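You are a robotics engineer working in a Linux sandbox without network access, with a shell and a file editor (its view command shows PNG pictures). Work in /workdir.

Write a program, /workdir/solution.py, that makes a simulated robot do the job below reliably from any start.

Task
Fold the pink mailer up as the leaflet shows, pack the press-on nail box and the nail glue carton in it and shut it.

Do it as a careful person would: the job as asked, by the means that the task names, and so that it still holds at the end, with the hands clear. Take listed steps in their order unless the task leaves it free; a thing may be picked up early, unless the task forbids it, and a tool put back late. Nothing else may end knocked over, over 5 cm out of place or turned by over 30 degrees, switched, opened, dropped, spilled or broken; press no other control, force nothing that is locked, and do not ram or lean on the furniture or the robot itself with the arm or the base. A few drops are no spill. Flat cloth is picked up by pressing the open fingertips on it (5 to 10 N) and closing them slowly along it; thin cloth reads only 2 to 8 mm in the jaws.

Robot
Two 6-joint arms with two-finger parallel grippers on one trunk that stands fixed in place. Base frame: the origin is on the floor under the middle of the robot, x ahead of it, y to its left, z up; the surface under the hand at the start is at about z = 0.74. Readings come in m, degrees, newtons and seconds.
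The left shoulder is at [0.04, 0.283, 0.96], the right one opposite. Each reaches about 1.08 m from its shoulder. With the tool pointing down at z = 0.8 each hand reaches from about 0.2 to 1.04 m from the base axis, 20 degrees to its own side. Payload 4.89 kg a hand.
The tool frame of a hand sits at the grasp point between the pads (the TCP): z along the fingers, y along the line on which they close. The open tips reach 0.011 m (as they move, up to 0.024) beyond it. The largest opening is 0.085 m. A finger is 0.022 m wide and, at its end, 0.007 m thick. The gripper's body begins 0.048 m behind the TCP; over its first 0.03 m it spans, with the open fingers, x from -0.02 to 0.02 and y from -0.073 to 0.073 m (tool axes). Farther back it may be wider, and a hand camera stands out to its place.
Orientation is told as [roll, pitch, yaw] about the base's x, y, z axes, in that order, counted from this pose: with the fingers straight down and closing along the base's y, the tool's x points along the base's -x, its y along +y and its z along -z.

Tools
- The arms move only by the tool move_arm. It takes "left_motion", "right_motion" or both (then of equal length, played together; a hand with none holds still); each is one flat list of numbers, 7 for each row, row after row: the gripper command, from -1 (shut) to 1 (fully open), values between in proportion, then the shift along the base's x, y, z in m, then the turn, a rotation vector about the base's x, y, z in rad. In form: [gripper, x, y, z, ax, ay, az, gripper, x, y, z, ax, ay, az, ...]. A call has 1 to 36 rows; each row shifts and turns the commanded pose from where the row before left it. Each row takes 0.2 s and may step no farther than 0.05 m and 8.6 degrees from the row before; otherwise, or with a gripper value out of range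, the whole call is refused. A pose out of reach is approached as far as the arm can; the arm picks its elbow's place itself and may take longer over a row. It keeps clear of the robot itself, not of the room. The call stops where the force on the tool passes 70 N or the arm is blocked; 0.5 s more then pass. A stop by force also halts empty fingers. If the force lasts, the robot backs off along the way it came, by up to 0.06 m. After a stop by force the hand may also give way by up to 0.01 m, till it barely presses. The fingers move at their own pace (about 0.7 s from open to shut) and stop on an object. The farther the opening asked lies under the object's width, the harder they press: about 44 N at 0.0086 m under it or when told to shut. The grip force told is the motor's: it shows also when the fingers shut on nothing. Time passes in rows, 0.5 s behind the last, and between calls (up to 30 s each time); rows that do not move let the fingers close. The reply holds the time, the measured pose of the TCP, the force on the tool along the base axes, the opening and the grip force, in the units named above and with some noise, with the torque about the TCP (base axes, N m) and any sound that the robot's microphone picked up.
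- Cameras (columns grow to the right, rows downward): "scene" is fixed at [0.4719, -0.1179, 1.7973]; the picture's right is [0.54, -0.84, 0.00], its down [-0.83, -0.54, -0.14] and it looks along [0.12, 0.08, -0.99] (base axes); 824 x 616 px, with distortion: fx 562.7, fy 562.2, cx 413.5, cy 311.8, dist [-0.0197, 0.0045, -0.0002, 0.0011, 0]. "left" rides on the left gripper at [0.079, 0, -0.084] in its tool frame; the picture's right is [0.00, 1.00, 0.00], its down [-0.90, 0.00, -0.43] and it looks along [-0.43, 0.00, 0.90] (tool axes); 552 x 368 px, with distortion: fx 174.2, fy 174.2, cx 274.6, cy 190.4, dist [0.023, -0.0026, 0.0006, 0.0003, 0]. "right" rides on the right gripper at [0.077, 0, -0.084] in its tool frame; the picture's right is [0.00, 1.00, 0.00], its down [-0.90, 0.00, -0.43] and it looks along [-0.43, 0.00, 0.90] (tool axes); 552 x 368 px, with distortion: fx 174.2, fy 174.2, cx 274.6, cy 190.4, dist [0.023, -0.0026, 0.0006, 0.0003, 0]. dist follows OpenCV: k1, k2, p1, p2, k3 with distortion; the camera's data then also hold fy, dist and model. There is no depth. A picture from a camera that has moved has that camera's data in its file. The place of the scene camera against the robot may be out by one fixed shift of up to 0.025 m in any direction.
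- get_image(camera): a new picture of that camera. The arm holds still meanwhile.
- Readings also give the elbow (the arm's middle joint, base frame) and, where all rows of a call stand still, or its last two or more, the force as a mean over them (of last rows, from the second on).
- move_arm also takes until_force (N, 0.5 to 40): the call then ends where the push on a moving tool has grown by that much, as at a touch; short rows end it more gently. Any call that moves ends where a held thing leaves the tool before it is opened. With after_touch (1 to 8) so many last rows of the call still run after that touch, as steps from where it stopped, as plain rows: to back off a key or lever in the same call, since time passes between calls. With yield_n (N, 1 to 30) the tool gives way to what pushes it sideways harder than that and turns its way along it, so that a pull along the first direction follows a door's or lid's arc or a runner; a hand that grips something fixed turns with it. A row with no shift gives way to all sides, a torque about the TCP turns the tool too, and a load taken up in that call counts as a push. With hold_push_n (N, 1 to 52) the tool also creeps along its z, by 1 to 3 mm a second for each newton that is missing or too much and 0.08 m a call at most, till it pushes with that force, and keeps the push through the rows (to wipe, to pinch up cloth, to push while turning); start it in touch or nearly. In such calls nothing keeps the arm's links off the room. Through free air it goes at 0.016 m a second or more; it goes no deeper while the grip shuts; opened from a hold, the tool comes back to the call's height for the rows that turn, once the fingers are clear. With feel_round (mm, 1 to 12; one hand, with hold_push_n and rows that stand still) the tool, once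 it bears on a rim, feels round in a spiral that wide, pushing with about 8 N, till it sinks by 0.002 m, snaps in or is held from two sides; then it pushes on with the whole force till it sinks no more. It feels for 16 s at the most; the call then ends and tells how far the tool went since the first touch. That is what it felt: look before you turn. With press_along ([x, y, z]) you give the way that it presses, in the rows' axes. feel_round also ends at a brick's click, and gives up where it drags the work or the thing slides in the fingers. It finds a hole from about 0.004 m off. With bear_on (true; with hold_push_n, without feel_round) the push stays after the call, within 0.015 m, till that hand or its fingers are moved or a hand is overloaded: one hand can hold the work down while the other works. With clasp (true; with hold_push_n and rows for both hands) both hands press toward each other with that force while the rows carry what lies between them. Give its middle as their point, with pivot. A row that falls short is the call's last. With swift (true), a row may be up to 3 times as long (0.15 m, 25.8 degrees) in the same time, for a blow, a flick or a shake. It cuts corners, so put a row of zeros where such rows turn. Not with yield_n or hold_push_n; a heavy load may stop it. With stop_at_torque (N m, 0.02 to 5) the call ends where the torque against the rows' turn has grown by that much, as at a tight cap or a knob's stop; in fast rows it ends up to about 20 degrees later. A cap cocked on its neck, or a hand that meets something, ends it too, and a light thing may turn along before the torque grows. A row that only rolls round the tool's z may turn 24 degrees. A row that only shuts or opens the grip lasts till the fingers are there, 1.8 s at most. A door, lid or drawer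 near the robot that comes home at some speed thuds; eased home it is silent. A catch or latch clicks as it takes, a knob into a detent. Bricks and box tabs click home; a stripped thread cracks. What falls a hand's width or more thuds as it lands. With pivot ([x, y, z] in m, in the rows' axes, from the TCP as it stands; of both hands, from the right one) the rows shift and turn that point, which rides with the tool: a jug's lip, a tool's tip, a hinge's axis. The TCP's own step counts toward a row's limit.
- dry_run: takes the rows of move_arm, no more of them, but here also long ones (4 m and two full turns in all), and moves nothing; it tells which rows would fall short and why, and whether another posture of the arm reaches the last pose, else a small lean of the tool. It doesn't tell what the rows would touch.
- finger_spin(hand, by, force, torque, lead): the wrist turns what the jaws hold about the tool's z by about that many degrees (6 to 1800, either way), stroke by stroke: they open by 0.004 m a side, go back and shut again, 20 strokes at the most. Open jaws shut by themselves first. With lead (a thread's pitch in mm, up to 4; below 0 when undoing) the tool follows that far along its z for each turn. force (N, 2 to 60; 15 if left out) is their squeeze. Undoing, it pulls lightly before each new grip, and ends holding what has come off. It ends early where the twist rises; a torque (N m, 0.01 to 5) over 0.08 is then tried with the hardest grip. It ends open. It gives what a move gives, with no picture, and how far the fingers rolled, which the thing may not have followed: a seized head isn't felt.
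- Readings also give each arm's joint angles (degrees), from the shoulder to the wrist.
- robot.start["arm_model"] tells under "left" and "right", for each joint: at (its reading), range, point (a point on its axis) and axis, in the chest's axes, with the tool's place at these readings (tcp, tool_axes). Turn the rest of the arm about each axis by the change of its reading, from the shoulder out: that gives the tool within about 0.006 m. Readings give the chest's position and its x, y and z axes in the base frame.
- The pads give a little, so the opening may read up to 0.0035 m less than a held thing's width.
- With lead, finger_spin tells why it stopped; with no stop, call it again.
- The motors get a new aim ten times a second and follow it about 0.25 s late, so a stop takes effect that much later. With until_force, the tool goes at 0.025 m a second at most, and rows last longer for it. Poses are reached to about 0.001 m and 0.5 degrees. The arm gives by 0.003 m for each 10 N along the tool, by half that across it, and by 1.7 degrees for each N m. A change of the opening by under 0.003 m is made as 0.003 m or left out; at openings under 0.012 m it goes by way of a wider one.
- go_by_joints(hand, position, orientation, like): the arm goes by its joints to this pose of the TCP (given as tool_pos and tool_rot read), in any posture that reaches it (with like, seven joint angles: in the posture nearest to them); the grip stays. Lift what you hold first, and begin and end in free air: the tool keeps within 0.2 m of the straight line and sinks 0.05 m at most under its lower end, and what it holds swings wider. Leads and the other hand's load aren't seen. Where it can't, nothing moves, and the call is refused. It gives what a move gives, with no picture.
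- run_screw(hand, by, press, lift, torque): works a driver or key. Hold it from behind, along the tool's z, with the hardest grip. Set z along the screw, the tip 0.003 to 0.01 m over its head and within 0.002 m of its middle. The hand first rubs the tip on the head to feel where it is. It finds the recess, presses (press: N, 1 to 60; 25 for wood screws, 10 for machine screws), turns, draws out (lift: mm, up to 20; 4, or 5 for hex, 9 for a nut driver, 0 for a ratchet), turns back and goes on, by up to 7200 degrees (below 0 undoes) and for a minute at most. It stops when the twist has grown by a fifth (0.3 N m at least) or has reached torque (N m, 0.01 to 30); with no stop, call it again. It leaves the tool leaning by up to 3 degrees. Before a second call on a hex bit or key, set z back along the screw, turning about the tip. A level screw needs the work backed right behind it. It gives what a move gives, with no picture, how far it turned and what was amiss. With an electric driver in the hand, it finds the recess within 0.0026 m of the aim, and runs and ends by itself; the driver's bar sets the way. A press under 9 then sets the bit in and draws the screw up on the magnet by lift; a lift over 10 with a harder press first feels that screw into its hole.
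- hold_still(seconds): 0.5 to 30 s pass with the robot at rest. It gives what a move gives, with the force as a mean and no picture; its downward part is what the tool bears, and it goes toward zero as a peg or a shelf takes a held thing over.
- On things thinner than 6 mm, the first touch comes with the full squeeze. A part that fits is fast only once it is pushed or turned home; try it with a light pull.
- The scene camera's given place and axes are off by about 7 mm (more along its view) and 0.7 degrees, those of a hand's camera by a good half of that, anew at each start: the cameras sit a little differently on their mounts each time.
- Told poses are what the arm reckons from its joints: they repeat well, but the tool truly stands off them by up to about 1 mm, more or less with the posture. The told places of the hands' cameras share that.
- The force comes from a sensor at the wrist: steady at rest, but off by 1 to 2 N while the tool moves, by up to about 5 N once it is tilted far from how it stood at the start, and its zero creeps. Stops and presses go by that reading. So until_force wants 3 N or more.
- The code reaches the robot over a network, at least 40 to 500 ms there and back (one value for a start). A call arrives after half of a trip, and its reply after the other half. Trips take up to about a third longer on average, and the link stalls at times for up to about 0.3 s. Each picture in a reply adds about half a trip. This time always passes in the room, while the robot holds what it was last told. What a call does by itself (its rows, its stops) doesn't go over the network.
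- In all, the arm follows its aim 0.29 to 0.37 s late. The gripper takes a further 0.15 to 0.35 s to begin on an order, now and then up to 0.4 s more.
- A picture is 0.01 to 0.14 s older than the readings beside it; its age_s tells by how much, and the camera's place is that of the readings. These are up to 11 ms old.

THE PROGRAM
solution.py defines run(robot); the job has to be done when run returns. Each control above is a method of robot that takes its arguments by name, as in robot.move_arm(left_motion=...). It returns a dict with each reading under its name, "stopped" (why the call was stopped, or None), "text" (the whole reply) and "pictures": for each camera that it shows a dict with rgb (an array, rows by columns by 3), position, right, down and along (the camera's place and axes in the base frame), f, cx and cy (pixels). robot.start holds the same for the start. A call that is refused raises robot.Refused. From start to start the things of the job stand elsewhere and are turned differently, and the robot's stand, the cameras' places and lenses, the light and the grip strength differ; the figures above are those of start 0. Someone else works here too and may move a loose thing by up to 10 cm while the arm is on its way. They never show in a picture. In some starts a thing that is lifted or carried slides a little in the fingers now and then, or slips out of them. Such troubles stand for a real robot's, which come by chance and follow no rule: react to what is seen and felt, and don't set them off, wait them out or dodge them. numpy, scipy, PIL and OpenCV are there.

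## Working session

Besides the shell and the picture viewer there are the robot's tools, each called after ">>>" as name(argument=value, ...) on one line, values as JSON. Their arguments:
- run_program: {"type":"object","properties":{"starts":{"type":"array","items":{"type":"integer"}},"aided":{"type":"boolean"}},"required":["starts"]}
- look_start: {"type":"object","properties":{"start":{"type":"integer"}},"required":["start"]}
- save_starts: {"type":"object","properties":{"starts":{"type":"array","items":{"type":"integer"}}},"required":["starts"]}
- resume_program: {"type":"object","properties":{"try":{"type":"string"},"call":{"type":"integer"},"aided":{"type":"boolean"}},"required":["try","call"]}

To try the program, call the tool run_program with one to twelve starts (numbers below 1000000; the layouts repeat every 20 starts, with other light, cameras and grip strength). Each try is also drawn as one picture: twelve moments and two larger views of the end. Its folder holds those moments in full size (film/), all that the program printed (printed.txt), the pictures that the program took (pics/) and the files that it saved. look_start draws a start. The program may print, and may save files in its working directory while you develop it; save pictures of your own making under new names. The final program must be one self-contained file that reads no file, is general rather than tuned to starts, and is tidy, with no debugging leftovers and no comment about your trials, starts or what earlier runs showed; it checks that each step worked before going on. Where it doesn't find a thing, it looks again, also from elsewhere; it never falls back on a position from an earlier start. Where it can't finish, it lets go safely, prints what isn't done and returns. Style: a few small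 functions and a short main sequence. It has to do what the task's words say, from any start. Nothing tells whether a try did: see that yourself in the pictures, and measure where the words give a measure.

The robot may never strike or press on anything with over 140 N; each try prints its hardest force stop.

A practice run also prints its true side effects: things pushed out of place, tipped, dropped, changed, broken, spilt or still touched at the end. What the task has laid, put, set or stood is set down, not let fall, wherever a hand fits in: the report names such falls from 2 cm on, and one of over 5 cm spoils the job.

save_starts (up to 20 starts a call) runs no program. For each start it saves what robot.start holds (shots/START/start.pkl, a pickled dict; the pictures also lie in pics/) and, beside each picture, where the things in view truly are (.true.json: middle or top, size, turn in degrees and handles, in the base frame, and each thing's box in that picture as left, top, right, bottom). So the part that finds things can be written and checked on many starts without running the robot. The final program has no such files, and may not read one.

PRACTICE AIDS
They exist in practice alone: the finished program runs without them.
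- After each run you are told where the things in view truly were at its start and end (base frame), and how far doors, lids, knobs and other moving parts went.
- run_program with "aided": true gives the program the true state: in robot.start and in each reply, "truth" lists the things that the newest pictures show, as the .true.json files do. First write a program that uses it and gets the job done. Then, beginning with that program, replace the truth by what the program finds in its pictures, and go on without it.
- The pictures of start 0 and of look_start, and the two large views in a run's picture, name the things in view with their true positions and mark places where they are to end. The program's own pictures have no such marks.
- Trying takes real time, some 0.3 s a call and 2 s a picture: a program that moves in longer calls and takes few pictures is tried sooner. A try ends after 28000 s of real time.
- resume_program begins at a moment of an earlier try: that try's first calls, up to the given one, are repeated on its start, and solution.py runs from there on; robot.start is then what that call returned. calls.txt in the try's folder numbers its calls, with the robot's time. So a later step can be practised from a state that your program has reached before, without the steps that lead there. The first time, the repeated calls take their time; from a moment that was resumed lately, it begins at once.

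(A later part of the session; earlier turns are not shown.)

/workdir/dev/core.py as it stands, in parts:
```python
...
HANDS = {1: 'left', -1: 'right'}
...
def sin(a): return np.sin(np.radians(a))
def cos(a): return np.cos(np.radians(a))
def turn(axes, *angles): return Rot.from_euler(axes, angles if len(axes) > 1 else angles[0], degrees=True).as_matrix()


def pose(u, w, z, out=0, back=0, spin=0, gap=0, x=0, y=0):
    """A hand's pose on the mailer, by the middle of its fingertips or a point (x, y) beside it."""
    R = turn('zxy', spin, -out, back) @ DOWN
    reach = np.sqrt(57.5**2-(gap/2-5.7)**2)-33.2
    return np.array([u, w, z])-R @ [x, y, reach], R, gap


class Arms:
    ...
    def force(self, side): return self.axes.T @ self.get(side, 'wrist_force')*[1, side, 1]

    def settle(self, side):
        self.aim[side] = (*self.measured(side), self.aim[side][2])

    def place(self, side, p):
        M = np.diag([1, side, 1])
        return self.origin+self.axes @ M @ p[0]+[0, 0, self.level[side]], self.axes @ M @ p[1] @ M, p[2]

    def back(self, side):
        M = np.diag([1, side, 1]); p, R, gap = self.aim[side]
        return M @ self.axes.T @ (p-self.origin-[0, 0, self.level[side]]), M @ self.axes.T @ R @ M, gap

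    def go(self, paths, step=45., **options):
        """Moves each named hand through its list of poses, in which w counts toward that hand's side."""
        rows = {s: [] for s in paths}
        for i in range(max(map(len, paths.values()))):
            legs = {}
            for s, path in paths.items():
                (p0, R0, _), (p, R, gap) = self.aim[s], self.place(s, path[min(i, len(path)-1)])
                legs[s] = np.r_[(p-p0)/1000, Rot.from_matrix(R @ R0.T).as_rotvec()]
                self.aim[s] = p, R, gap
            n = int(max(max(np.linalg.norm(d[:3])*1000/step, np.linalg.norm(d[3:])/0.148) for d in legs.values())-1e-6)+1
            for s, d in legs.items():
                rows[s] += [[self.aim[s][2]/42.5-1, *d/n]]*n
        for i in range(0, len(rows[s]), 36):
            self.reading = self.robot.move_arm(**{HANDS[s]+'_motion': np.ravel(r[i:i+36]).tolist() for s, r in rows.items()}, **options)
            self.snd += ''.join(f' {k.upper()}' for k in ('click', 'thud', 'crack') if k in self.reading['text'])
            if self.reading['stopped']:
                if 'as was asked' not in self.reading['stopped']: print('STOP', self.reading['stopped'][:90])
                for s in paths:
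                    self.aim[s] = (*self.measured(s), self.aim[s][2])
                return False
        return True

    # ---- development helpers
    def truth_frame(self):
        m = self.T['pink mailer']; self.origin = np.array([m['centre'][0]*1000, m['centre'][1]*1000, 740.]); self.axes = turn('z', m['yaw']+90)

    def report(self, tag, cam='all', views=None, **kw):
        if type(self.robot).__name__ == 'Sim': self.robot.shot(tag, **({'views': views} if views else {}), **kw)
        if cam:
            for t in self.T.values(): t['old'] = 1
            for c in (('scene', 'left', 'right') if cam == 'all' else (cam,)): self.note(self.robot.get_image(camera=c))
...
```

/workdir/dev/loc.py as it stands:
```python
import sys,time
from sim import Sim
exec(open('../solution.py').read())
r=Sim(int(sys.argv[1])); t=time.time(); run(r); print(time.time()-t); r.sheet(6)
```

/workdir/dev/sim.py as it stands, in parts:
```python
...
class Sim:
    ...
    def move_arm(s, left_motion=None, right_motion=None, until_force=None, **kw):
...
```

View /workdir/view/s.png

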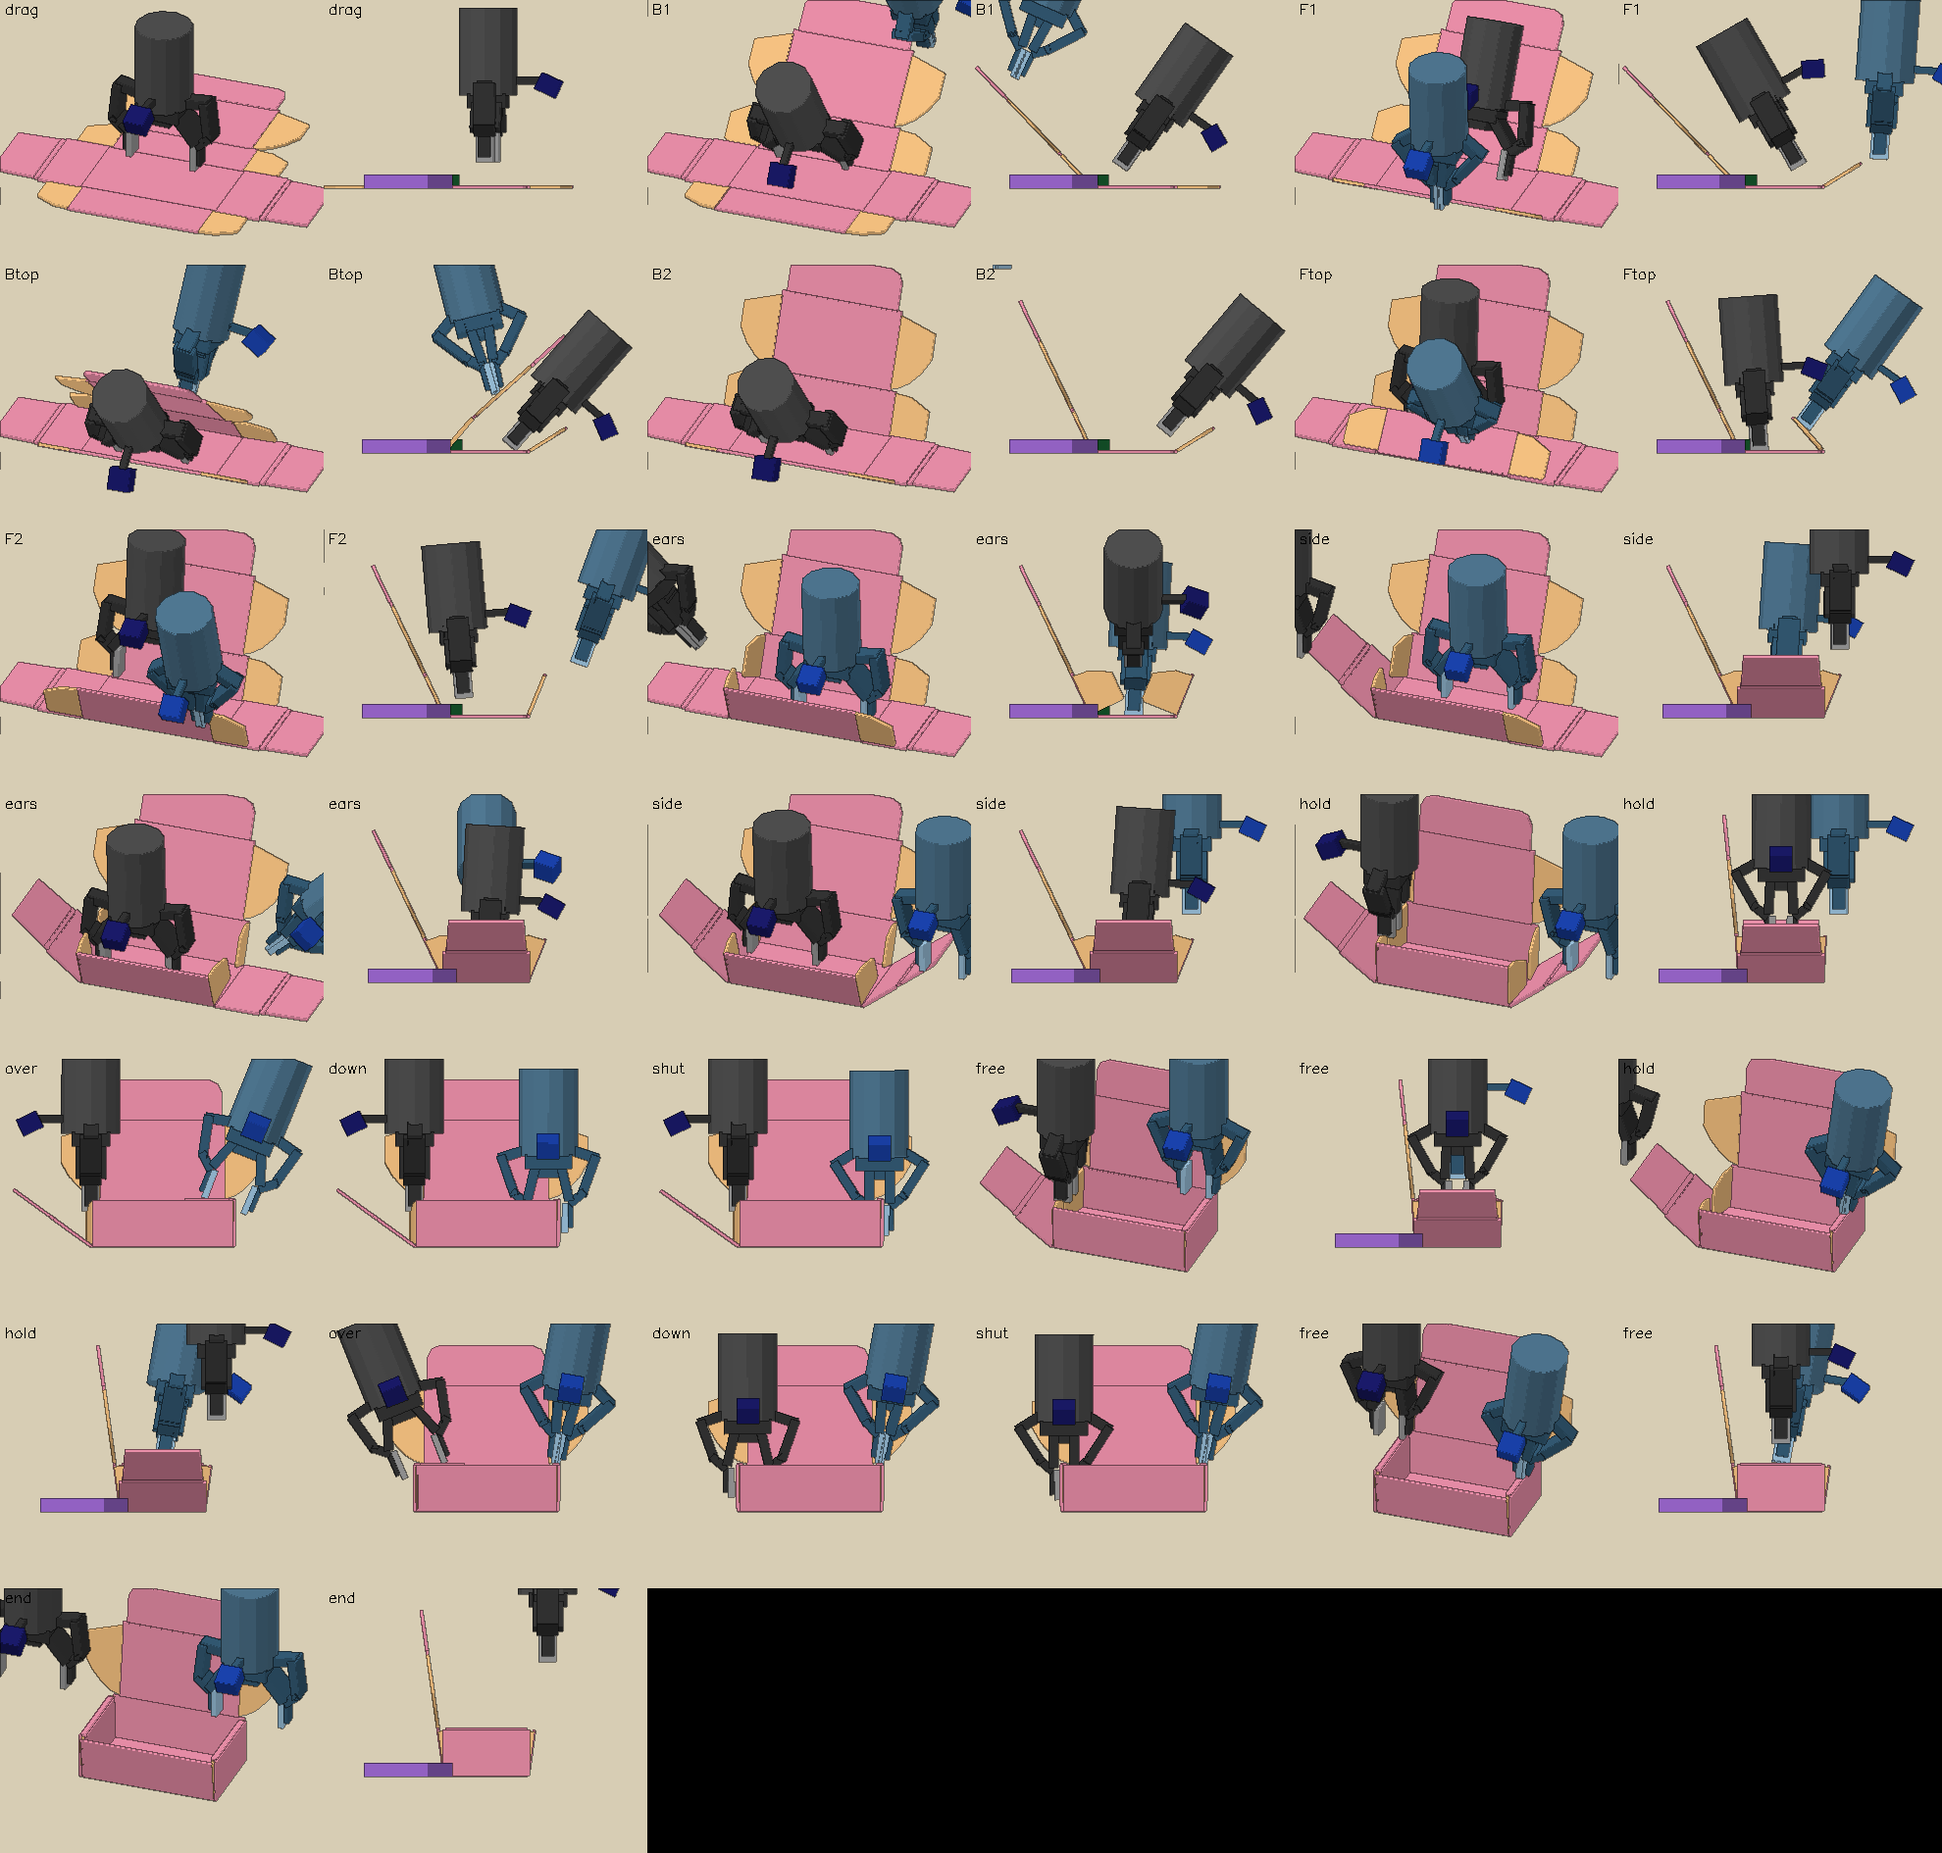

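>>> run_program(starts=[9,2,5,7], aided=true)

```text
start 9: the program ran to its end; ended at 78 s after 33 calls; force stops 0; side effects: mailer is still touched; picture: runs/021_start9/film.png
truly, at the start (base frame, m): pink mailer middle [0.503, -0.05, 0.741], turned -90.0 degrees; press-on nail box middle [0.596, 0.234, 0.748], turned 58.0 degrees; pink mailer inside top [0.507, -0.051, 0.743], turned -90.0 degrees; nail glue carton middle [0.575, -0.335, 0.748], turned -110.0 degrees; pink mailer right inner wall middle [0.502, -0.239, 0.741], turned to 0.0 degrees (shut 90.0, open 0.0); pink mailer right back ear middle [0.584, -0.165, 0.741], turned to 0.0 degrees (shut 90.0, open 0.0); pink mailer right wall top middle [0.502, -0.206, 0.741], turned to 0.0 degrees (shut 90.0, open 0.0); pink mailer right lid wing middle [0.668, -0.155, 0.741], turned to 0.0 degrees (shut 90.0, open 0.0); pink mailer left inner wall middle [0.504, 0.138, 0.741], turned to 0.0 degrees (shut 90.0, open 0.0); pink mailer left wall top middle [0.504, 0.105, 0.741], turned to 0.0 degrees (shut 90.0, open 0.0); pink mailer right outer wall middle [0.502, -0.173, 0.741], turned to -0.0 degrees (shut 90.0, open 0.0); pink mailer left outer wall middle [0.503, 0.073, 0.741], turned to -0.0 degrees (shut 90.0, open 0.0); pink mailer left back ear middle [0.585, 0.063, 0.741], turned to 0.0 degrees (shut 90.0, open 0.0); pink mailer left front ear middle [0.421, 0.064, 0.741], turned to -0.0 degrees (shut 90.0, open 0.0); pink mailer right front ear middle [0.42, -0.164, 0.741], turned to -0.0 degrees (shut 90.0, open 0.0); pink mailer left lid wing middle [0.669, 0.052, 0.741], turned to 0.0 degrees (shut 90.0, open 0.0)
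truly, at the end (base frame, m): pink mailer middle [0.504, -0.05, 0.741], turned -88.0 degrees; press-on nail box middle [0.596, 0.234, 0.748], turned 58.0 degrees; pink mailer inside top [0.508, -0.05, 0.743], turned -88.0 degrees; nail glue carton middle [0.575, -0.335, 0.748], turned -110.0 degrees; pink mailer right lid wing middle [0.673, -0.147, 0.756], turned to 0.0 degrees (shut 90.0, open 0.0); pink mailer back wall middle [0.587, -0.047, 0.746], turned to 8.4 degrees (shut 90.0, open 0.0); pink mailer front wall middle [0.421, -0.054, 0.742], turned to 0.3 degrees (shut 90.0, open 0.0); pink mailer tuck flap middle [0.746, -0.04, 0.765], turned to -0.1 degrees (shut 90.0, open 0.0); pink mailer right outer wall middle [0.509, -0.173, 0.742], turned to 0.4 degrees (shut 90.0, open 0.0); pink mailer left outer wall middle [0.499, 0.073, 0.742], turned to 0.5 degrees (shut 90.0, open 0.0); pink mailer lid middle [0.668, -0.043, 0.756], turned to -2.0 degrees (shut 90.0, open 0.0); pink mailer right back ear middle [0.59, -0.16, 0.746], turned to 0.2 degrees (shut 90.0, open 0.0); pink mailer left back ear middle [0.581, 0.067, 0.746], turned to 0.0 degrees (shut 90.0, open 0.0); pink mailer right front ear middle [0.427, -0.167, 0.742], turned to 0.1 degrees (shut 90.0, open 0.0); pink mailer left front ear middle [0.417, 0.06, 0.742], turned to 0.0 degrees (shut 90.0, open 0.0); pink mailer right wall top middle [0.51, -0.206, 0.742], turned to -0.0 degrees (shut 90.0, open 0.0)
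truly, parts that move: pink mailer right inner wall turns from 90 (shut) to 0 (open) degrees: 0 at the start, 0 to 0 on the way, 0 at the end; pink mailer right back ear turns from 90 (shut) to 0 (open) degrees: 0 at the start, 0 to 0.2 on the way, 0.2 at the end; pink mailer right wall top turns from 90 (shut) to 0 (open) degrees: 0 at the start, 0 to 0 on the way, -0 at the end; pink mailer right lid wing turns from 90 (shut) to 0 (open) degrees: 0 at the start, 0 to 0 on the way, 0 at the end; pink mailer left inner wall turns from 90 (shut) to 0 (open) degrees: 0 at the start, 0 to 0 on the way, 0 at the end; pink mailer left wall top turns from 90 (shut) to 0 (open) degrees: 0 at the start, 0 to 0 on the way, 0 at the end; pink mailer right outer wall turns from 90 (shut) to 0 (open) degrees: -0 at the start, -0 to 0.5 on the way, 0.4 at the end; pink mailer left outer wall turns from 90 (shut) to 0 (open) degrees: -0 at the start, -0 to 0.6 on the way, 0.5 at the end
lift -1.0 4.5 [2,10,0] 1.3
lift -0.7 4.5 [-1,11,4] 0.9
lift -0.9 4.5 [-1,8,3] 6.5 [1,12,3] 0.5
lift -1.0 4.5 [1,3,3] 8.1 [-1,13,4] 0.9

start 2: the program ran to its end; ended at 101 s after 51 calls; force stops 1, the hardest at 70 N; side effects: mailer is still touched; picture: runs/021_start2/film.png
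truly, at the start (base frame, m): pink mailer middle [0.451, -0.05, 0.741], turned -92.0 degrees; press-on nail box middle [0.53, 0.334, 0.748], turned 118.0 degrees; pink mailer inside top [0.455, -0.05, 0.743], turned -92.0 degrees; nail glue carton middle [0.519, -0.338, 0.748], turned 156.0 degrees; pink mailer left lid wing middle [0.621, 0.048, 0.741], turned to 0.0 degrees (shut 90.0, open 0.0); pink mailer left back ear middle [0.537, 0.061, 0.741], turned to 0.0 degrees (shut 90.0, open 0.0); pink mailer left inner wall middle [0.458, 0.138, 0.741], turned to 0.0 degrees (shut 90.0, open 0.0); pink mailer left wall top middle [0.457, 0.106, 0.741], turned to 0.0 degrees (shut 90.0, open 0.0); pink mailer left outer wall middle [0.455, 0.073, 0.741], turned to -0.0 degrees (shut 90.0, open 0.0); pink mailer lid middle [0.617, -0.056, 0.741], turned to -0.0 degrees (shut 90.0, open 0.0); pink mailer tuck flap middle [0.695, -0.058, 0.741], turned to -0.0 degrees (shut 90.0, open 0.0); leaflet middle [0.868, -0.035, 0.873], turned -97.0 degrees; pink mailer back wall middle [0.535, -0.053, 0.741], turned to -0.0 degrees (shut 90.0, open 0.0); pink mailer right lid wing middle [0.614, -0.159, 0.741], turned to 0.0 degrees (shut 90.0, open 0.0); pink mailer left front ear middle [0.373, 0.066, 0.741], turned to -0.0 degrees (shut 90.0, open 0.0); pink mailer right back ear middle [0.53, -0.166, 0.741], turned to 0.0 degrees (shut 90.0, open 0.0)
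truly, at the end (base frame, m): pink mailer middle [0.447, -0.05, 0.741], turned -85.0 degrees; press-on nail box middle [0.53, 0.334, 0.748], turned 118.0 degrees; pink mailer inside top [0.451, -0.05, 0.743], turned -85.0 degrees; nail glue carton middle [0.519, -0.338, 0.748], turned 156.0 degrees; pink mailer back wall middle [0.53, -0.043, 0.741], turned to -0.0 degrees (shut 90.0, open 0.0); pink mailer right lid wing middle [0.622, -0.138, 0.742], turned to 0.0 degrees (shut 90.0, open 0.0); pink mailer front wall middle [0.364, -0.058, 0.742], turned to 0.2 degrees (shut 90.0, open 0.0); pink mailer right outer wall middle [0.459, -0.173, 0.742], turned to 0.2 degrees (shut 90.0, open 0.0); pink mailer right back ear middle [0.54, -0.156, 0.742], turned to 0.2 degrees (shut 90.0, open 0.0); pink mailer left outer wall middle [0.435, 0.072, 0.742], turned to 0.1 degrees (shut 90.0, open 0.0); pink mailer left back ear middle [0.518, 0.07, 0.742], turned to 0.0 degrees (shut 90.0, open 0.0); pink mailer tuck flap middle [0.69, -0.027, 0.742], turned to 0.2 degrees (shut 90.0, open 0.0); pink mailer lid middle [0.612, -0.035, 0.742], turned to 0.1 degrees (shut 90.0, open 0.0); pink mailer right front ear middle [0.376, -0.171, 0.742], turned to 0.1 degrees (shut 90.0, open 0.0); pink mailer right wall top middle [0.462, -0.206, 0.742], turned to -0.0 degrees (shut 90.0, open 0.0); pink mailer left front ear middle [0.355, 0.055, 0.742], turned to 0.0 degrees (shut 90.0, open 0.0)
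truly, parts that move: pink mailer left lid wing turns from 90 (shut) to 0 (open) degrees: 0 at the start, 0 to 0 on the way, 0 at the end; pink mailer left back ear turns from 90 (shut) to 0 (open) degrees: 0 at the start, 0 to 0 on the way, 0 at the end; pink mailer left inner wall turns from 90 (shut) to 0 (open) degrees: 0 at the start, 0 to 0 on the way, 0 at the end; pink mailer left wall top turns from 90 (shut) to 0 (open) degrees: 0 at the start, 0 to 0 on the way, -0 at the end; pink mailer left outer wall turns from 90 (shut) to 0 (open) degrees: -0 at the start, -0 to 0.4 on the way, 0.1 at the end; pink mailer lid turns from 90 (shut) to 0 (open) degrees: -0 at the start, -0 to 0.1 on the way, 0.1 at the end; pink mailer tuck flap turns from 90 (shut) to 0 (open) degrees: -0 at the start, -0 to 0.2 on the way, 0.2 at the end; pink mailer back wall turns from 90 (shut) to 0 (open) degrees: -0 at the start, -0 to -0 on the way, -0 at the end
STOP stopped in row 5 (left hand): the force on the tool passed its limit at 70 N (the readings
lift -1.0 4.5 [-1,-1,3] 9.0 [0,1,3] 13.5 [1,2,3] 17.4 [1,3,3] 21.0 [0,3,3] 24.6 [1,3,3] 0.4
lift -0.7 4.5 [0,0,0] 9.0 [0,1,2] 13.4 [0,0,0] 17.9 [0,0,0] 22.4 [0,0,0] 26.9 [1,1,0] 0.4
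lift -0.1 4.5 [0,0,0] 9.0 [0,0,0] 13.5 [0,0,0] 18.0 [0,0,0] 22.5 [0,0,0] 27.0 [0,1,0] 0.5
lift 0.1 4.5 [0,0,0] 9.0 [0,0,0] 13.5 [0,0,0] 18.0 [0,0,0] 22.5 [0,0,2] 27.0 [0,1,0] 1.0

start 5: the program ran to its end; ended at 100 s after 52 calls; force stops 1, the hardest at 70 N; side effects: mailer is still touched; picture: runs/021_start5/film.png
truly, at the start (base frame, m): pink mailer middle [0.499, 0.055, 0.741], turned -76.0 degrees; press-on nail box middle [0.545, 0.36, 0.748], turned 150.0 degrees; pink mailer inside top [0.503, 0.056, 0.743], turned -76.0 degrees; nail glue carton middle [0.579, -0.315, 0.748], turned -132.0 degrees; pink mailer right inner wall middle [0.544, -0.128, 0.741], turned to 0.0 degrees (shut 90.0, open 0.0); pink mailer right wall top middle [0.537, -0.097, 0.741], turned to 0.0 degrees (shut 90.0, open 0.0); pink mailer right back ear middle [0.606, -0.036, 0.741], turned to 0.0 degrees (shut 90.0, open 0.0); pink mailer right outer wall middle [0.529, -0.065, 0.741], turned to -0.0 degrees (shut 90.0, open 0.0); pink mailer right lid wing middle [0.685, -0.006, 0.741], turned to 0.0 degrees (shut 90.0, open 0.0); pink mailer right front ear middle [0.447, -0.075, 0.741], turned to -0.0 degrees (shut 90.0, open 0.0); pink mailer left lid wing middle [0.636, 0.195, 0.741], turned to 0.0 degrees (shut 90.0, open 0.0); pink mailer left back ear middle [0.552, 0.185, 0.741], turned to 0.0 degrees (shut 90.0, open 0.0); pink mailer left inner wall middle [0.454, 0.237, 0.741], turned to 0.0 degrees (shut 90.0, open 0.0); pink mailer back wall middle [0.58, 0.075, 0.741], turned to -0.0 degrees (shut 90.0, open 0.0); pink mailer left wall top middle [0.462, 0.206, 0.741], turned to 0.0 degrees (shut 90.0, open 0.0); leaflet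 middle [0.909, -0.018, 0.873], turned -103.0 degrees
truly, at the end (base frame, m): pink mailer middle [0.477, 0.031, 0.741], turned -75.0 degrees; press-on nail box middle [0.545, 0.36, 0.748], turned 150.0 degrees; pink mailer inside top [0.481, 0.032, 0.743], turned -75.0 degrees; nail glue carton middle [0.579, -0.315, 0.748], turned -132.0 degrees; pink mailer back wall middle [0.558, 0.053, 0.742], turned to 0.0 degrees (shut 90.0, open 0.0); pink mailer right lid wing middle [0.665, -0.025, 0.742], turned to 0.0 degrees (shut 90.0, open 0.0); pink mailer front wall middle [0.397, 0.009, 0.742], turned to 0.2 degrees (shut 90.0, open 0.0); pink mailer right outer wall middle [0.51, -0.088, 0.742], turned to 0.2 degrees (shut 90.0, open 0.0); pink mailer right back ear middle [0.587, -0.057, 0.742], turned to 0.1 degrees (shut 90.0, open 0.0); pink mailer left outer wall middle [0.445, 0.15, 0.742], turned to 0.2 degrees (shut 90.0, open 0.0); pink mailer left back ear middle [0.526, 0.162, 0.742], turned to 0.0 degrees (shut 90.0, open 0.0); pink mailer tuck flap middle [0.712, 0.095, 0.742], turned to 0.3 degrees (shut 90.0, open 0.0); pink mailer lid middle [0.637, 0.075, 0.742], turned to 0.3 degrees (shut 90.0, open 0.0); pink mailer right front ear middle [0.428, -0.1, 0.742], turned to 0.1 degrees (shut 90.0, open 0.0); pink mailer right wall top middle [0.519, -0.119, 0.742], turned to -0.0 degrees (shut 90.0, open 0.0); pink mailer left front ear middle [0.368, 0.119, 0.742], turned to 0.0 degrees (shut 90.0, open 0.0)
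truly, parts that move: pink mailer right inner wall turns from 90 (shut) to 0 (open) degrees: 0 at the start, 0 to 0 on the way, -0 at the end; pink mailer right wall top turns from 90 (shut) to 0 (open) degrees: 0 at the start, 0 to 0 on the way, -0 at the end; pink mailer right back ear turns from 90 (shut) to 0 (open) degrees: 0 at the start, 0 to 0.1 on the way, 0.1 at the end; pink mailer right outer wall turns from 90 (shut) to 0 (open) degrees: -0 at the start, -0 to 0.3 on the way, 0.2 at the end; pink mailer right lid wing turns from 90 (shut) to 0 (open) degrees: 0 at the start, 0 to 0 on the way, 0 at the end; pink mailer right front ear turns from 90 (shut) to 0 (open) degrees: -0 at the start, -0 to 0.1 on the way, 0.1 at the end; pink mailer left lid wing turns from 90 (shut) to 0 (open) degrees: 0 at the start, 0 to 0 on the way, 0 at the end; pink mailer left back ear turns from 90 (shut) to 0 (open) degrees: 0 at the start, 0 to 0 on the way, 0 at the end
drag t9.9  [1,0,-1]o85 [0,0,0]o85 10,8 y9|
STOP stopped in row 5 (left hand): the force on the tool passed its limit at 70 N (the readings
lift -1.0 4.5 [0,12,5] 1.4
lift -0.9 4.5 [1,3,3] 7.9 [0,3,3] 11.7 [1,3,3] 15.4 [0,2,2] 19.2 [1,2,3] 23.0 [0,2,3] 0.7
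lift -0.8 4.5 [1,2,3] 8.4 [0,2,3] 12.2 [0,2,3] 16.2 [0,2,3] 20.0 [1,2,3] 23.9 [0,2,3] 0.5
lift -0.6 4.5 [0,3,3] 8.2 [1,3,3] 11.9 [0,2,3] 15.8 [0,2,3] 19.8 [0,2,3] 23.9 [0,2,2] 0.7

start 7: the program ran to its end; ended at 110 s after 58 calls; force stops 1, the hardest at 70 N; side effects: mailer is still touched; picture: runs/021_start7/film.png
truly, at the start (base frame, m): pink mailer middle [0.392, -0.058, 0.741], turned -114.0 degrees; press-on nail box middle [0.468, 0.3, 0.748], turned -103.0 degrees; pink mailer inside top [0.395, -0.059, 0.743], turned -114.0 degrees; nail glue carton middle [0.46, -0.342, 0.748], turned 82.0 degrees; pink mailer tuck flap middle [0.614, -0.156, 0.741], turned to -0.0 degrees (shut 90.0, open 0.0); pink mailer right lid wing middle [0.502, -0.22, 0.741], turned to 0.0 degrees (shut 90.0, open 0.0); pink mailer lid middle [0.543, -0.125, 0.741], turned to -0.0 degrees (shut 90.0, open 0.0); leaflet middle [0.824, -0.068, 0.873], turned -76.0 degrees; pink mailer left inner wall middle [0.467, 0.114, 0.741], turned to 0.0 degrees (shut 90.0, open 0.0); pink mailer right back ear middle [0.421, -0.195, 0.741], turned to 0.0 degrees (shut 90.0, open 0.0); pink mailer left wall top middle [0.454, 0.085, 0.741], turned to 0.0 degrees (shut 90.0, open 0.0); pink mailer back wall middle [0.468, -0.092, 0.741], turned to -0.0 degrees (shut 90.0, open 0.0); pink mailer left lid wing middle [0.585, -0.03, 0.741], turned to 0.0 degrees (shut 90.0, open 0.0); pink mailer left outer wall middle [0.441, 0.055, 0.741], turned to -0.0 degrees (shut 90.0, open 0.0); pink mailer left back ear middle [0.513, 0.013, 0.741], turned to 0.0 degrees (shut 90.0, open 0.0); pink mailer left front ear middle [0.362, 0.079, 0.741], turned to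 -0.0 degrees (shut 90.0, open 0.0)
truly, at the end (base frame, m): pink mailer middle [0.424, -0.035, 0.741], turned -99.0 degrees; press-on nail box middle [0.468, 0.3, 0.748], turned -103.0 degrees; pink mailer inside top [0.428, -0.035, 0.743], turned -99.0 degrees; nail glue carton middle [0.46, -0.342, 0.748], turned 82.0 degrees; pink mailer back wall middle [0.507, -0.048, 0.741], turned to -0.0 degrees (shut 90.0, open 0.0); pink mailer right lid wing middle [0.572, -0.163, 0.742], turned to 0.0 degrees (shut 90.0, open 0.0); pink mailer front wall middle [0.342, -0.021, 0.742], turned to 0.1 degrees (shut 90.0, open 0.0); pink mailer right outer wall middle [0.405, -0.156, 0.742], turned to 0.0 degrees (shut 90.0, open 0.0); pink mailer right back ear middle [0.487, -0.16, 0.742], turned to 0.2 degrees (shut 90.0, open 0.0); pink mailer left outer wall middle [0.444, 0.087, 0.742], turned to 0.0 degrees (shut 90.0, open 0.0); pink mailer left back ear middle [0.523, 0.065, 0.742], turned to 0.1 degrees (shut 90.0, open 0.0); pink mailer tuck flap middle [0.665, -0.073, 0.742], turned to 0.0 degrees (shut 90.0, open 0.0); pink mailer lid middle [0.588, -0.061, 0.742], turned to 0.0 degrees (shut 90.0, open 0.0); pink mailer right front ear middle [0.325, -0.134, 0.742], turned to 0.1 degrees (shut 90.0, open 0.0); pink mailer right wall top middle [0.4, -0.188, 0.742], turned to -0.0 degrees (shut 90.0, open 0.0); pink mailer left front ear middle [0.361, 0.091, 0.742], turned to 0.0 degrees (shut 90.0, open 0.0)
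truly, parts that move: pink mailer tuck flap turns from 90 (shut) to 0 (open) degrees: -0 at the start, -0 to -0 on the way, 0 at the end; pink mailer right lid wing turns from 90 (shut) to 0 (open) degrees: 0 at the start, 0 to 0 on the way, 0 at the end; pink mailer lid turns from 90 (shut) to 0 (open) degrees: -0 at the start, -0 to -0 on the way, 0 at the end; pink mailer left inner wall turns from 90 (shut) to 0 (open) degrees: 0 at the start, 0 to 0 on the way, -0 at the end; pink mailer right back ear turns from 90 (shut) to 0 (open) degrees: 0 at the start, 0 to 0.2 on the way, 0.2 at the end; pink mailer left wall top turns from 90 (shut) to 0 (open) degrees: 0 at the start, 0 to 0 on the way, -0 at the end; pink mailer back wall turns from 90 (shut) to 0 (open) degrees: -0 at the start, -0 to -0 on the way, -0 at the end; pink mailer left lid wing turns from 90 (shut) to 0 (open) degrees: 0 at the start, 0 to 0 on the way, 0 at the end
STOP stopped in row 3 (right hand): the held thing left the tool; the commanded pose is now the
drag t12.1  [0,0,0]o85 [0,0,0]o0 -4,-15 y-16|
STOP stopped in row 5 (left hand): the force on the tool passed its limit at 70 N (the readings
lift -0.6 4.5 [1,0,-1] 9.0 [1,3,2] 12.5 [1,3,3] 15.9 [1,3,2] 19.3 [1,3,2] 22.7 [2,3,2] 0.4
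lift -0.5 4.5 [0,2,3] 8.6 [-1,2,3] 12.4 [-1,3,4] 16.0 [-1,1,3] 20.4 [0,1,3] 24.7 [-1,3,4] 0.9
lift -0.3 4.5 [0,1,1] 8.8 [0,0,-1] 13.3 [0,1,0] 17.8 [0,0,0] 22.3 [0,1,-1] 26.8 [0,1,1] 0.4
lift -0.2 4.5 [0,0,0] 9.0 [0,1,0] 13.5 [0,2,2] 17.7 [0,0,-1] 22.2 [0,1,2] 26.4 [0,1,0] 0.4
```

```bash
cd /workdir/dev; cp steps.py steps_old1.py
python3 - <<'E'
s=open('core.py').read()
i=s.index('    def go(self,'); j=s.index('    # ---- development')
s=s[:i]+'''    def go(self, paths, step=45., **options):
        """Moves each named hand through its list of poses, in which w counts toward that hand's side."""
        goals = {s: [] for s in paths}
        for i in range(max(map(len, paths.values()))):
            legs = {}
            for s, path in paths.items():
                (p0, R0, _), (p, R, gap) = (goals[s] or [self.aim[s]])[-1], self.place(s, path[min(i, len(path)-1)])
                legs[s] = p0, R0, p-p0, Rot.from_matrix(R @ R0.T), gap
            n = int(max(max(np.linalg.norm(d)/step, r.magnitude()/0.148) for _, _, d, r, _ in legs.values())-1e-6)+1
            for s, (p0, R0, d, r, gap) in legs.items():
                goals[s] += [(p0+d*k/n, (r**(k/n)).as_matrix() @ R0, gap) for k in range(1, n+1)]
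        while goals[s]:
            rows = {}
            for s in paths:
                way = [self.aim[s]]+goals[s][:36]
                rows[HANDS[s]+'_motion'] = [float(x) for (p0, R0, _), (p, R, gap) in zip(way, way[1:]) for x in (gap/42.5-1, *(p-p0)/1000, *Rot.from_matrix(R @ R0.T).as_rotvec())]
                self.aim[s], goals[s] = way[-1], goals[s][36:]
            self.reading = self.robot.move_arm(**rows, **options)
            self.snd += ''.join(f' {k.upper()}' for k in ('click', 'thud', 'crack') if k in self.reading['text'])
            if self.reading['stopped']:
                print('STOP', self.reading['stopped'][:150])
                for s in paths:
                    self.settle(s)
                if 'left the tool' in self.reading['stopped'] and not options:
                    near = min(range(len(paths[s])), key=lambda i: np.linalg.norm(self.place(s, paths[s][i])[0]-self.aim[s][0]))
                    return self.go({s: path[min(near, len(path)-1):] for s, path in paths.items()}, step)
                return False
        return True

'''+s[j:]
open('core.py','w').write(s)
E
cat > steps.py <<'E'


def beside(point, normal, clear=0, **lean):
    """Pose of the shut fingers when their tip touches the card at this point of its middle plane."""
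    half = abs(np.array(normal) @ pose(0, 0, 0, **lean)[1][:, :2]) @ [11, 7]
    return pose(*np.add(point, np.multiply(normal, 1.5+clear+half)), **lean)


def raised(p, height, along=0):
    return p[0]+[0, 0, height]-along*p[1][:, 2], p[1], p[2]


def on_floor(u, w, **lean):
    return beside((u, w, 1.5), (0, 0, 1), **lean)


def pin(a, side, p, force=32):
    """Comes down at this pose and keeps pressing."""
    a.go({side: [raised(p, 12, 15), raised(p, 4)]})
    a.go({side: [raised(p, 2)]*6}, hold_push_n=force, bear_on=True, press_along=[0, 0, -1])
    a.pinned[side] = p


def unpin(a, side):
    p = a.pinned.pop(side)
    a.go({side: [raised(p, 15), raised(p, 25, 15)]+[raised(p, 25, 15)]*3})
    a.settle(side)


def raise_front(a, side, w=24):
    def edge(angle, depth):
        r = 58.5-depth
        return pose(-54-r*cos(angle)-1.5*sin(angle), w, r*sin(angle), x=-11)
    def behind(angle, r=57):
        lean = min(25, angle/4)
        under = 12*np.array([sin(lean), -cos(lean)] if angle < 90-lean else [cos(angle), -sin(angle)])
        u, z = under+[-54-r*cos(angle)-1.5*sin(angle), 1.5+r*sin(angle)-1.5*cos(angle)]
        return pose(u, w, max(z, 2), back=-lean, x=-11)
    p = on_floor(3, -w, back=30, gap=85)
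    a.go({-side: [raised(p, 70, 30)], side: [pose(-130, w+40, 90)]}); pin(a, -side, p)
    for attempt in range(4):
        a.go({side: [raised(edge(0, -9), 25)]+[raised(edge(0, -9), 4)]*4})
        a.settle(side)
        free, depth = a.force(side), 0
        a.go({side: [raised(edge(0, -9), -2.5)]*4})
        a.level[side] += 0.38*(a.force(side)-free)[2]-2.7
        a.go({side: [edge(0, -9)]})
        log = []
        for _ in range(5):
            depth += np.clip((15+(a.force(side)-free)[0])/2, 2, 5)
            a.go({side: [edge(0, depth)]*3}, step=6)
            log += [round(depth, 1), (a.force(side)-free).round().astype(int).tolist()]
            if (free-a.force(side))[0] > 13:
                break
        a.go({side: [edge(t, depth) for t in (2, 6, 11, 17, 24, 32, 41, 50, 58, 58)]})
        log += [(a.force(side)-free).round().astype(int).tolist()]
        a.go({side: [edge(40, depth), edge(26, depth), edge(26, -12), edge(10, -12), pose(-118, w, 3, x=-11)]
                    + [behind(t) for t in (12, 18, 25, 33, 42, 52, 63, 75, 88, 101, 113, 124, 132, 135, 135, 135)]})
        loaded = a.force(side)
        a.go({side: [behind(110), behind(85), behind(60, 60)]+[behind(45, 75)]*3})
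        print('lift', round(a.level[side], 1), *[str(x).replace(' ', '') for x in log], (loaded-a.force(side)).round(1))
        if np.linalg.norm(loaded-a.force(side)) > 2.5:
            unpin(a, -side)
            a.go({-side: [raised(p, 80, 30), pose(0, 200, 170)]})
            return
    raise SystemExit


def on_front(angle=70, r=25, gap=0, roll=0):
    """Pose in which the jaws hold the front wall at this angle; roll tips the blank about this hand's side."""
    p, R, gap = pose(-54-r*cos(angle), 14, 1.5+r*sin(angle), back=angle-90, spin=-90, gap=gap)
    tip, pivot = turn('x', -roll), np.array([0, 190, 0])
    return pivot+tip @ (p-pivot), tip @ R, gap


def take_front(a, side):
    a.go({side: [on_front(r=110, gap=40), on_front(r=68, gap=40), on_front(gap=40), on_front(gap=40)]+[on_front(gap=g) for g in (25, 10, 0, 0, 0, 0, 0)]})


def leave_front(a, side):
    a.go({side: [on_front()]+[on_front(gap=34)]*4+[on_front(r=95, gap=34)]})


def carry(a, side, to):
    a.go({side: [raised(on_front(), 2)]})
    a.origin, a.axes = np.array([*to, a.origin[2]]), np.eye(3)
    a.go({side: [raised(on_front(), 2), on_front()]}, step=20)


def raise_back(a, side, top=131):
    def hook(angle, r=186, w=76, depth=20, out=50, back=0):
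        return raised(beside((54+r*cos(angle), w, 1.5+r*sin(angle)), (sin(angle), 0, -cos(angle)), out=out, back=back, spin=-90), 0, -depth)
    low = pose(238, 60, 12, out=50, spin=-90)
    a.go({-side: [on_front(roll=8), on_front(roll=16)], side: [pose(150, 220, 110, out=25, spin=-45), pose(238, 120, 50, out=50, spin=-90)]})
    a.go({side: [pose(238, 95, 12, out=50, spin=-90), low, low]})
    a.report('tip', HANDS[side])
    a.go({-side: [on_front(roll=r) for r in (12, 8, 4, 0)]})
    leave_front(a, -side)
    p = on_floor(-20, 0, back=-40, gap=85)
    a.go({-side: [pose(-75, 0, 95, back=-25, gap=85), raised(p, 25, 35)]}); pin(a, -side, p)
    a.report('pin', HANDS[side])
    a.go({side: [hook(t) for t in (12, 16, 21, 27, 34, 42, 50)]+[hook(58, 194, 76, 20, 44, 2), hook(67, 203, 75, 20, 36, 5), hook(76, 211, 69, 19, 27, 8), hook(85, 215, 58, 18, 17, 11)]
                + [hook(t, r, 38, d, 8, 14) for t, r, d in ((94, 216, 16), (104, 200, 0), (112, 180, 0), (118, 160, 0), (123, 135, 0), (127, 110, 0), (top, 95, 0), (top, 95, 0), (top, 95, 0))]})
    a.report('Btop', HANDS[side])
    a.go({side: [hook(t, r, 38, 0, 8, 14) for t, r in ((122, 140), (108, 185), (85, 203), (65, 208), (55, 215))]+[pose(170, 170, 240, spin=-45)]})
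    unpin(a, -side)
    a.go({-side: [raised(p, 45, 50)], side: [pose(0, 230, 170, out=20)]})


def fold_ear(a, side, end, wall, last=166):
    def at(angle, s=35, r=22, clear=0):
        inward = np.array([-end*sin(wall), 0, cos(wall)])
        hinge = np.array([end*(54+r*cos(wall)), 90, 1.5+r*sin(wall)])
        return beside(hinge+s*(sin(angle)*inward+[0, cos(angle), 0]), -cos(angle)*inward+[0, sin(angle), 0], clear, out=45, back=-14*np.clip(angle/90, 0, 1)*(end > 0))
    u = end*(84+22*cos(wall))
    a.go({side: [pose(u, 175, 60, out=45), pose(u, 127, 20, out=45)]+[at(t) for t in range(0, last, 20)]+[at(last)]*2
                + [at(140), at(115), at(90, clear=8), pose(0, 160, 70, out=45)]}, step=30)


def raise_side(a, side):
    def under(angle, r=104):
        return beside((-15, 93+r*cos(angle), 1.5+r*sin(angle)), (0, sin(angle), -cos(angle)), max(0, 40-angle)/3, out=50)
    low = pose(-15, 200, 10, out=50)
    a.go({-side: [on_front(roll=9)], side: [pose(-15, 245, 50, out=50)]})
    a.go({side: [pose(-15, 232, 10, out=50), low, low]})
    a.report('tip', None)
    a.go({-side: [on_front(roll=4), on_front(80)]})
    a.go({side: [under(t) for t in (18, 26, 36, 48, 60, 72, 84, 90, 90, 70, 50, 32)]+[pose(-15, 235, 60, out=45), pose(-15, 225, 120, out=35)]})


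def hold_ears(a, side):
    def at(wall, dz=0):
        u, z = 54+45.3*cos(wall)-41*sin(wall), 3+45.3*sin(wall)+41*cos(wall)
        return pose(0, 93, z+dz, spin=-90, gap=2*u-7+(90-wall)/4)
    a.go({side: [at(66, 60), at(66, 8)]+[at(t, -2) for t in range(66, 91, 2)]+[at(90, -6), at(90, -9), at(90, -9), at(90, -9)]})
    a.pinned[side] = at(90)


def roll_side(a, side):
    def inner(w, z, out, gap=50):
        return pose(0, w, z, out=out, gap=gap, y=-gap/2)
    a.go({side: [inner(225, 100, 35), inner(220, 60, 35), inner(185, 55, 35), inner(158, 82, 35), inner(130, 98, 35), inner(100, 102, 35), inner(85, 98, 33), inner(70, 88, 30), inner(60, 75, 27), inner(56, 62, 22), inner(56, 62, 22)]}, step=20)
    a.report('over', HANDS[side], views=((0, 0),))
    a.go({side: [inner(56, 50, 15), inner(57, 38, 8), inner(60, 25, 0, 42), inner(62, 18, 0, 38), inner(62, 18, 0, 38)]}, step=20)
    a.report('down', HANDS[side], views=((0, 0),))
    a.go({side: [pose(0, 90-(g-10)*.3, 16, gap=g) for g in (32, 26, 20, 14)]+[pose(0, 90, 16, gap=7)]*4})
    a.report('shut', HANDS[side], views=((0, 0),))
    a.go({side: [pose(0, 90, 17, gap=30), pose(0, 90, 17, gap=30), pose(0, 90, 17, gap=30), pose(0, 90, 90, gap=30)]})
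E
cat > m1.py <<'E'


def run(robot):
    a = Arms(robot); a.truth_frame(); a.pinned = {}
    def look(tag, side, **kw): a.report(tag, HANDS[side], **kw); a.truth_frame()
    c = lambda n: np.array(a.T[n]['centre'])*1000
    plain = abs(a.origin[0]-503) < 1
    h = -1 if a.axes[1, 0] > 0 else 1
    raise_front(a, h); look('F', h)
    take_front(a, h)
    carry(a, h, (min(a.origin[0]-10, 500), (c('press-on nail box')[1]+c('nail glue carton')[1])/2)); look('carry', h)
    raise_back(a, -h); look('B', h)
    for h in (h, -h):
        take_front(a, h); a.go({h: [on_front(80)]})
        for e in (-1, 1): fold_ear(a, -h, e, a.T['back wall']['now'] if e > 0 else 80)
        a.report('ears', HANDS[-h]); raise_side(a, -h); look('side', -h)
        if a.T[HANDS[h]+' outer wall']['now'] < 20:
            leave_front(a, h); a.go({h: [pose(-70, 150, 130, out=20, spin=-45), pose(-90, 200, 110, out=45)], -h: [pose(-70, 140, 150, spin=-45, gap=40)]})
    if plain:
        a.go({h: [on_front(90)]}); roll_side(a, -h); look('free', -h)
    leave_front(a, h)
    if a.T[HANDS[-h]+' outer wall']['now'] < 80:
        a.go({-h: [pose(0, 200, 150, out=30, gap=50)]})
        hold_ears(a, h); look('hold', -h); roll_side(a, -h); look('free', -h); unpin(a, h)
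    if a.T[HANDS[-h]+' outer wall']['now'] > 80:
        a.go({h: [raised(a.back(h), 60), pose(-30, 215, 140, out=25, gap=50)]})
        p = beside((0, 90, 60.5), (0, 0, 1), back=-10, out=10, gap=0); a.go({-h: [raised(p, 40)]*2}); pin(a, -h, p, 12); look('hold', h)
        roll_side(a, h); look('free', h); unpin(a, -h)
    a.go({s: [raised(a.back(s), 70), pose(-80, 150, 150, gap=85)] for s in HANDS}); a.report('end')
E
cat core.py steps.py m1.py > ../solution.py; python3 loc.py 5
```

```text
lift -0.0 5.0 [-12,0,1] 7.0 [-15,0,1] [-14,0,10] [-4.5  0.   6.6]
F t26.5  [0,0,0]o0 [0,0,0]o0 1,-0 y14| FW67
carry t33.6  [0,0,0]o0 [0,0,0]o4 1,0 y0|
   [sim 38.1] contact left lid wing / left_cplb 6.9 N
tip t38.8  [6,5,0]o0 [-6,-5,-1]o4 -3,-15 y-2 tilt11| BW2 L2 LLW4
   [sim 46.1] contact front wall / right_fola 1.3 N
   [sim 46.8] contact front wall / right_knka 23.5 N
   [sim 46.8] contact front wall / right_knkb 2.3 N
pin t48.7  [0,0,0]o0 [-8,0,32]o85 31,-10 y-4| FW45 BW-1 L-0 LLW-0
Btop t54.2  [0,0,0]o0 [-8,0,31]o85 31,-10 y-4 tilt1|
B t61.5  [0,0,0]o0 [0,0,0]o84 13,-9 y-4| FW67
ears t79.1  [0,0,0]o0 [0,0,1]o4 1,-0 y-4| FW79 LFE85
tip t81.7  [0,0,0]o0 [0,0,0]o4 1,-0 y-4|
side t86.9  [0,0,0]o0 [0,0,0]o4 1,-0 y-4| LOW41
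ears t108.7  [0,0,1]o4 [0,0,0]o0 1,0 y-4| RFE85
tip t111.3  [0,0,0]o4 [0,0,0]o0 1,0 y-4|
side t116.5  [0,1,2]o4 [0,0,0]o0 1,0 y-4| ROW41
hold t124.8  [6,-3,17]o16 [0,0,0]o49 1,0 y-4 tilt2| FW92 LFE88 RFE88
over t129.7  [4,-1,16]o17 [0,-4,5]o49 -1,2 y-3| ROW90 RWT78 RIW12
down t131.4  [5,-1,16]o16 [0,2,3]o37 -1,2 y-3| RIW75
   [sim 132.2] right tabs click
shut t133.7  CLICK [5,-1,16]o16 [-1,3,-1]o10 -1,2 y-3| RIW102
free t135.4  [5,-2,16]o16 [0,0,0]o28 -1,2 y-3|
hold t144.7  [0,0,0]o49 [0,0,11]o0 -1,1 y-3| RWT81 RIW98
over t149.4  [0,4,5]o49 [0,0,11]o0 0,0 y-3| LOW90 LWT77 LIW12
down t151.1  [0,-2,3]o37 [0,0,11]o0 0,0 y-3| LOW88 LWT84 LIW68
   [sim 151.9] left tabs click
shut t153.4  CLICK [0,0,0]o10 [0,0,11]o0 0,-0 y-3| LWT79 LIW101
free t155.1  [0,0,0]o28 [0,0,11]o0 0,-0 y-3| LIW99
end t158.5  [0,0,0]o84 [0,0,0]o84 0,0 y-3|
40.25430250167847
```

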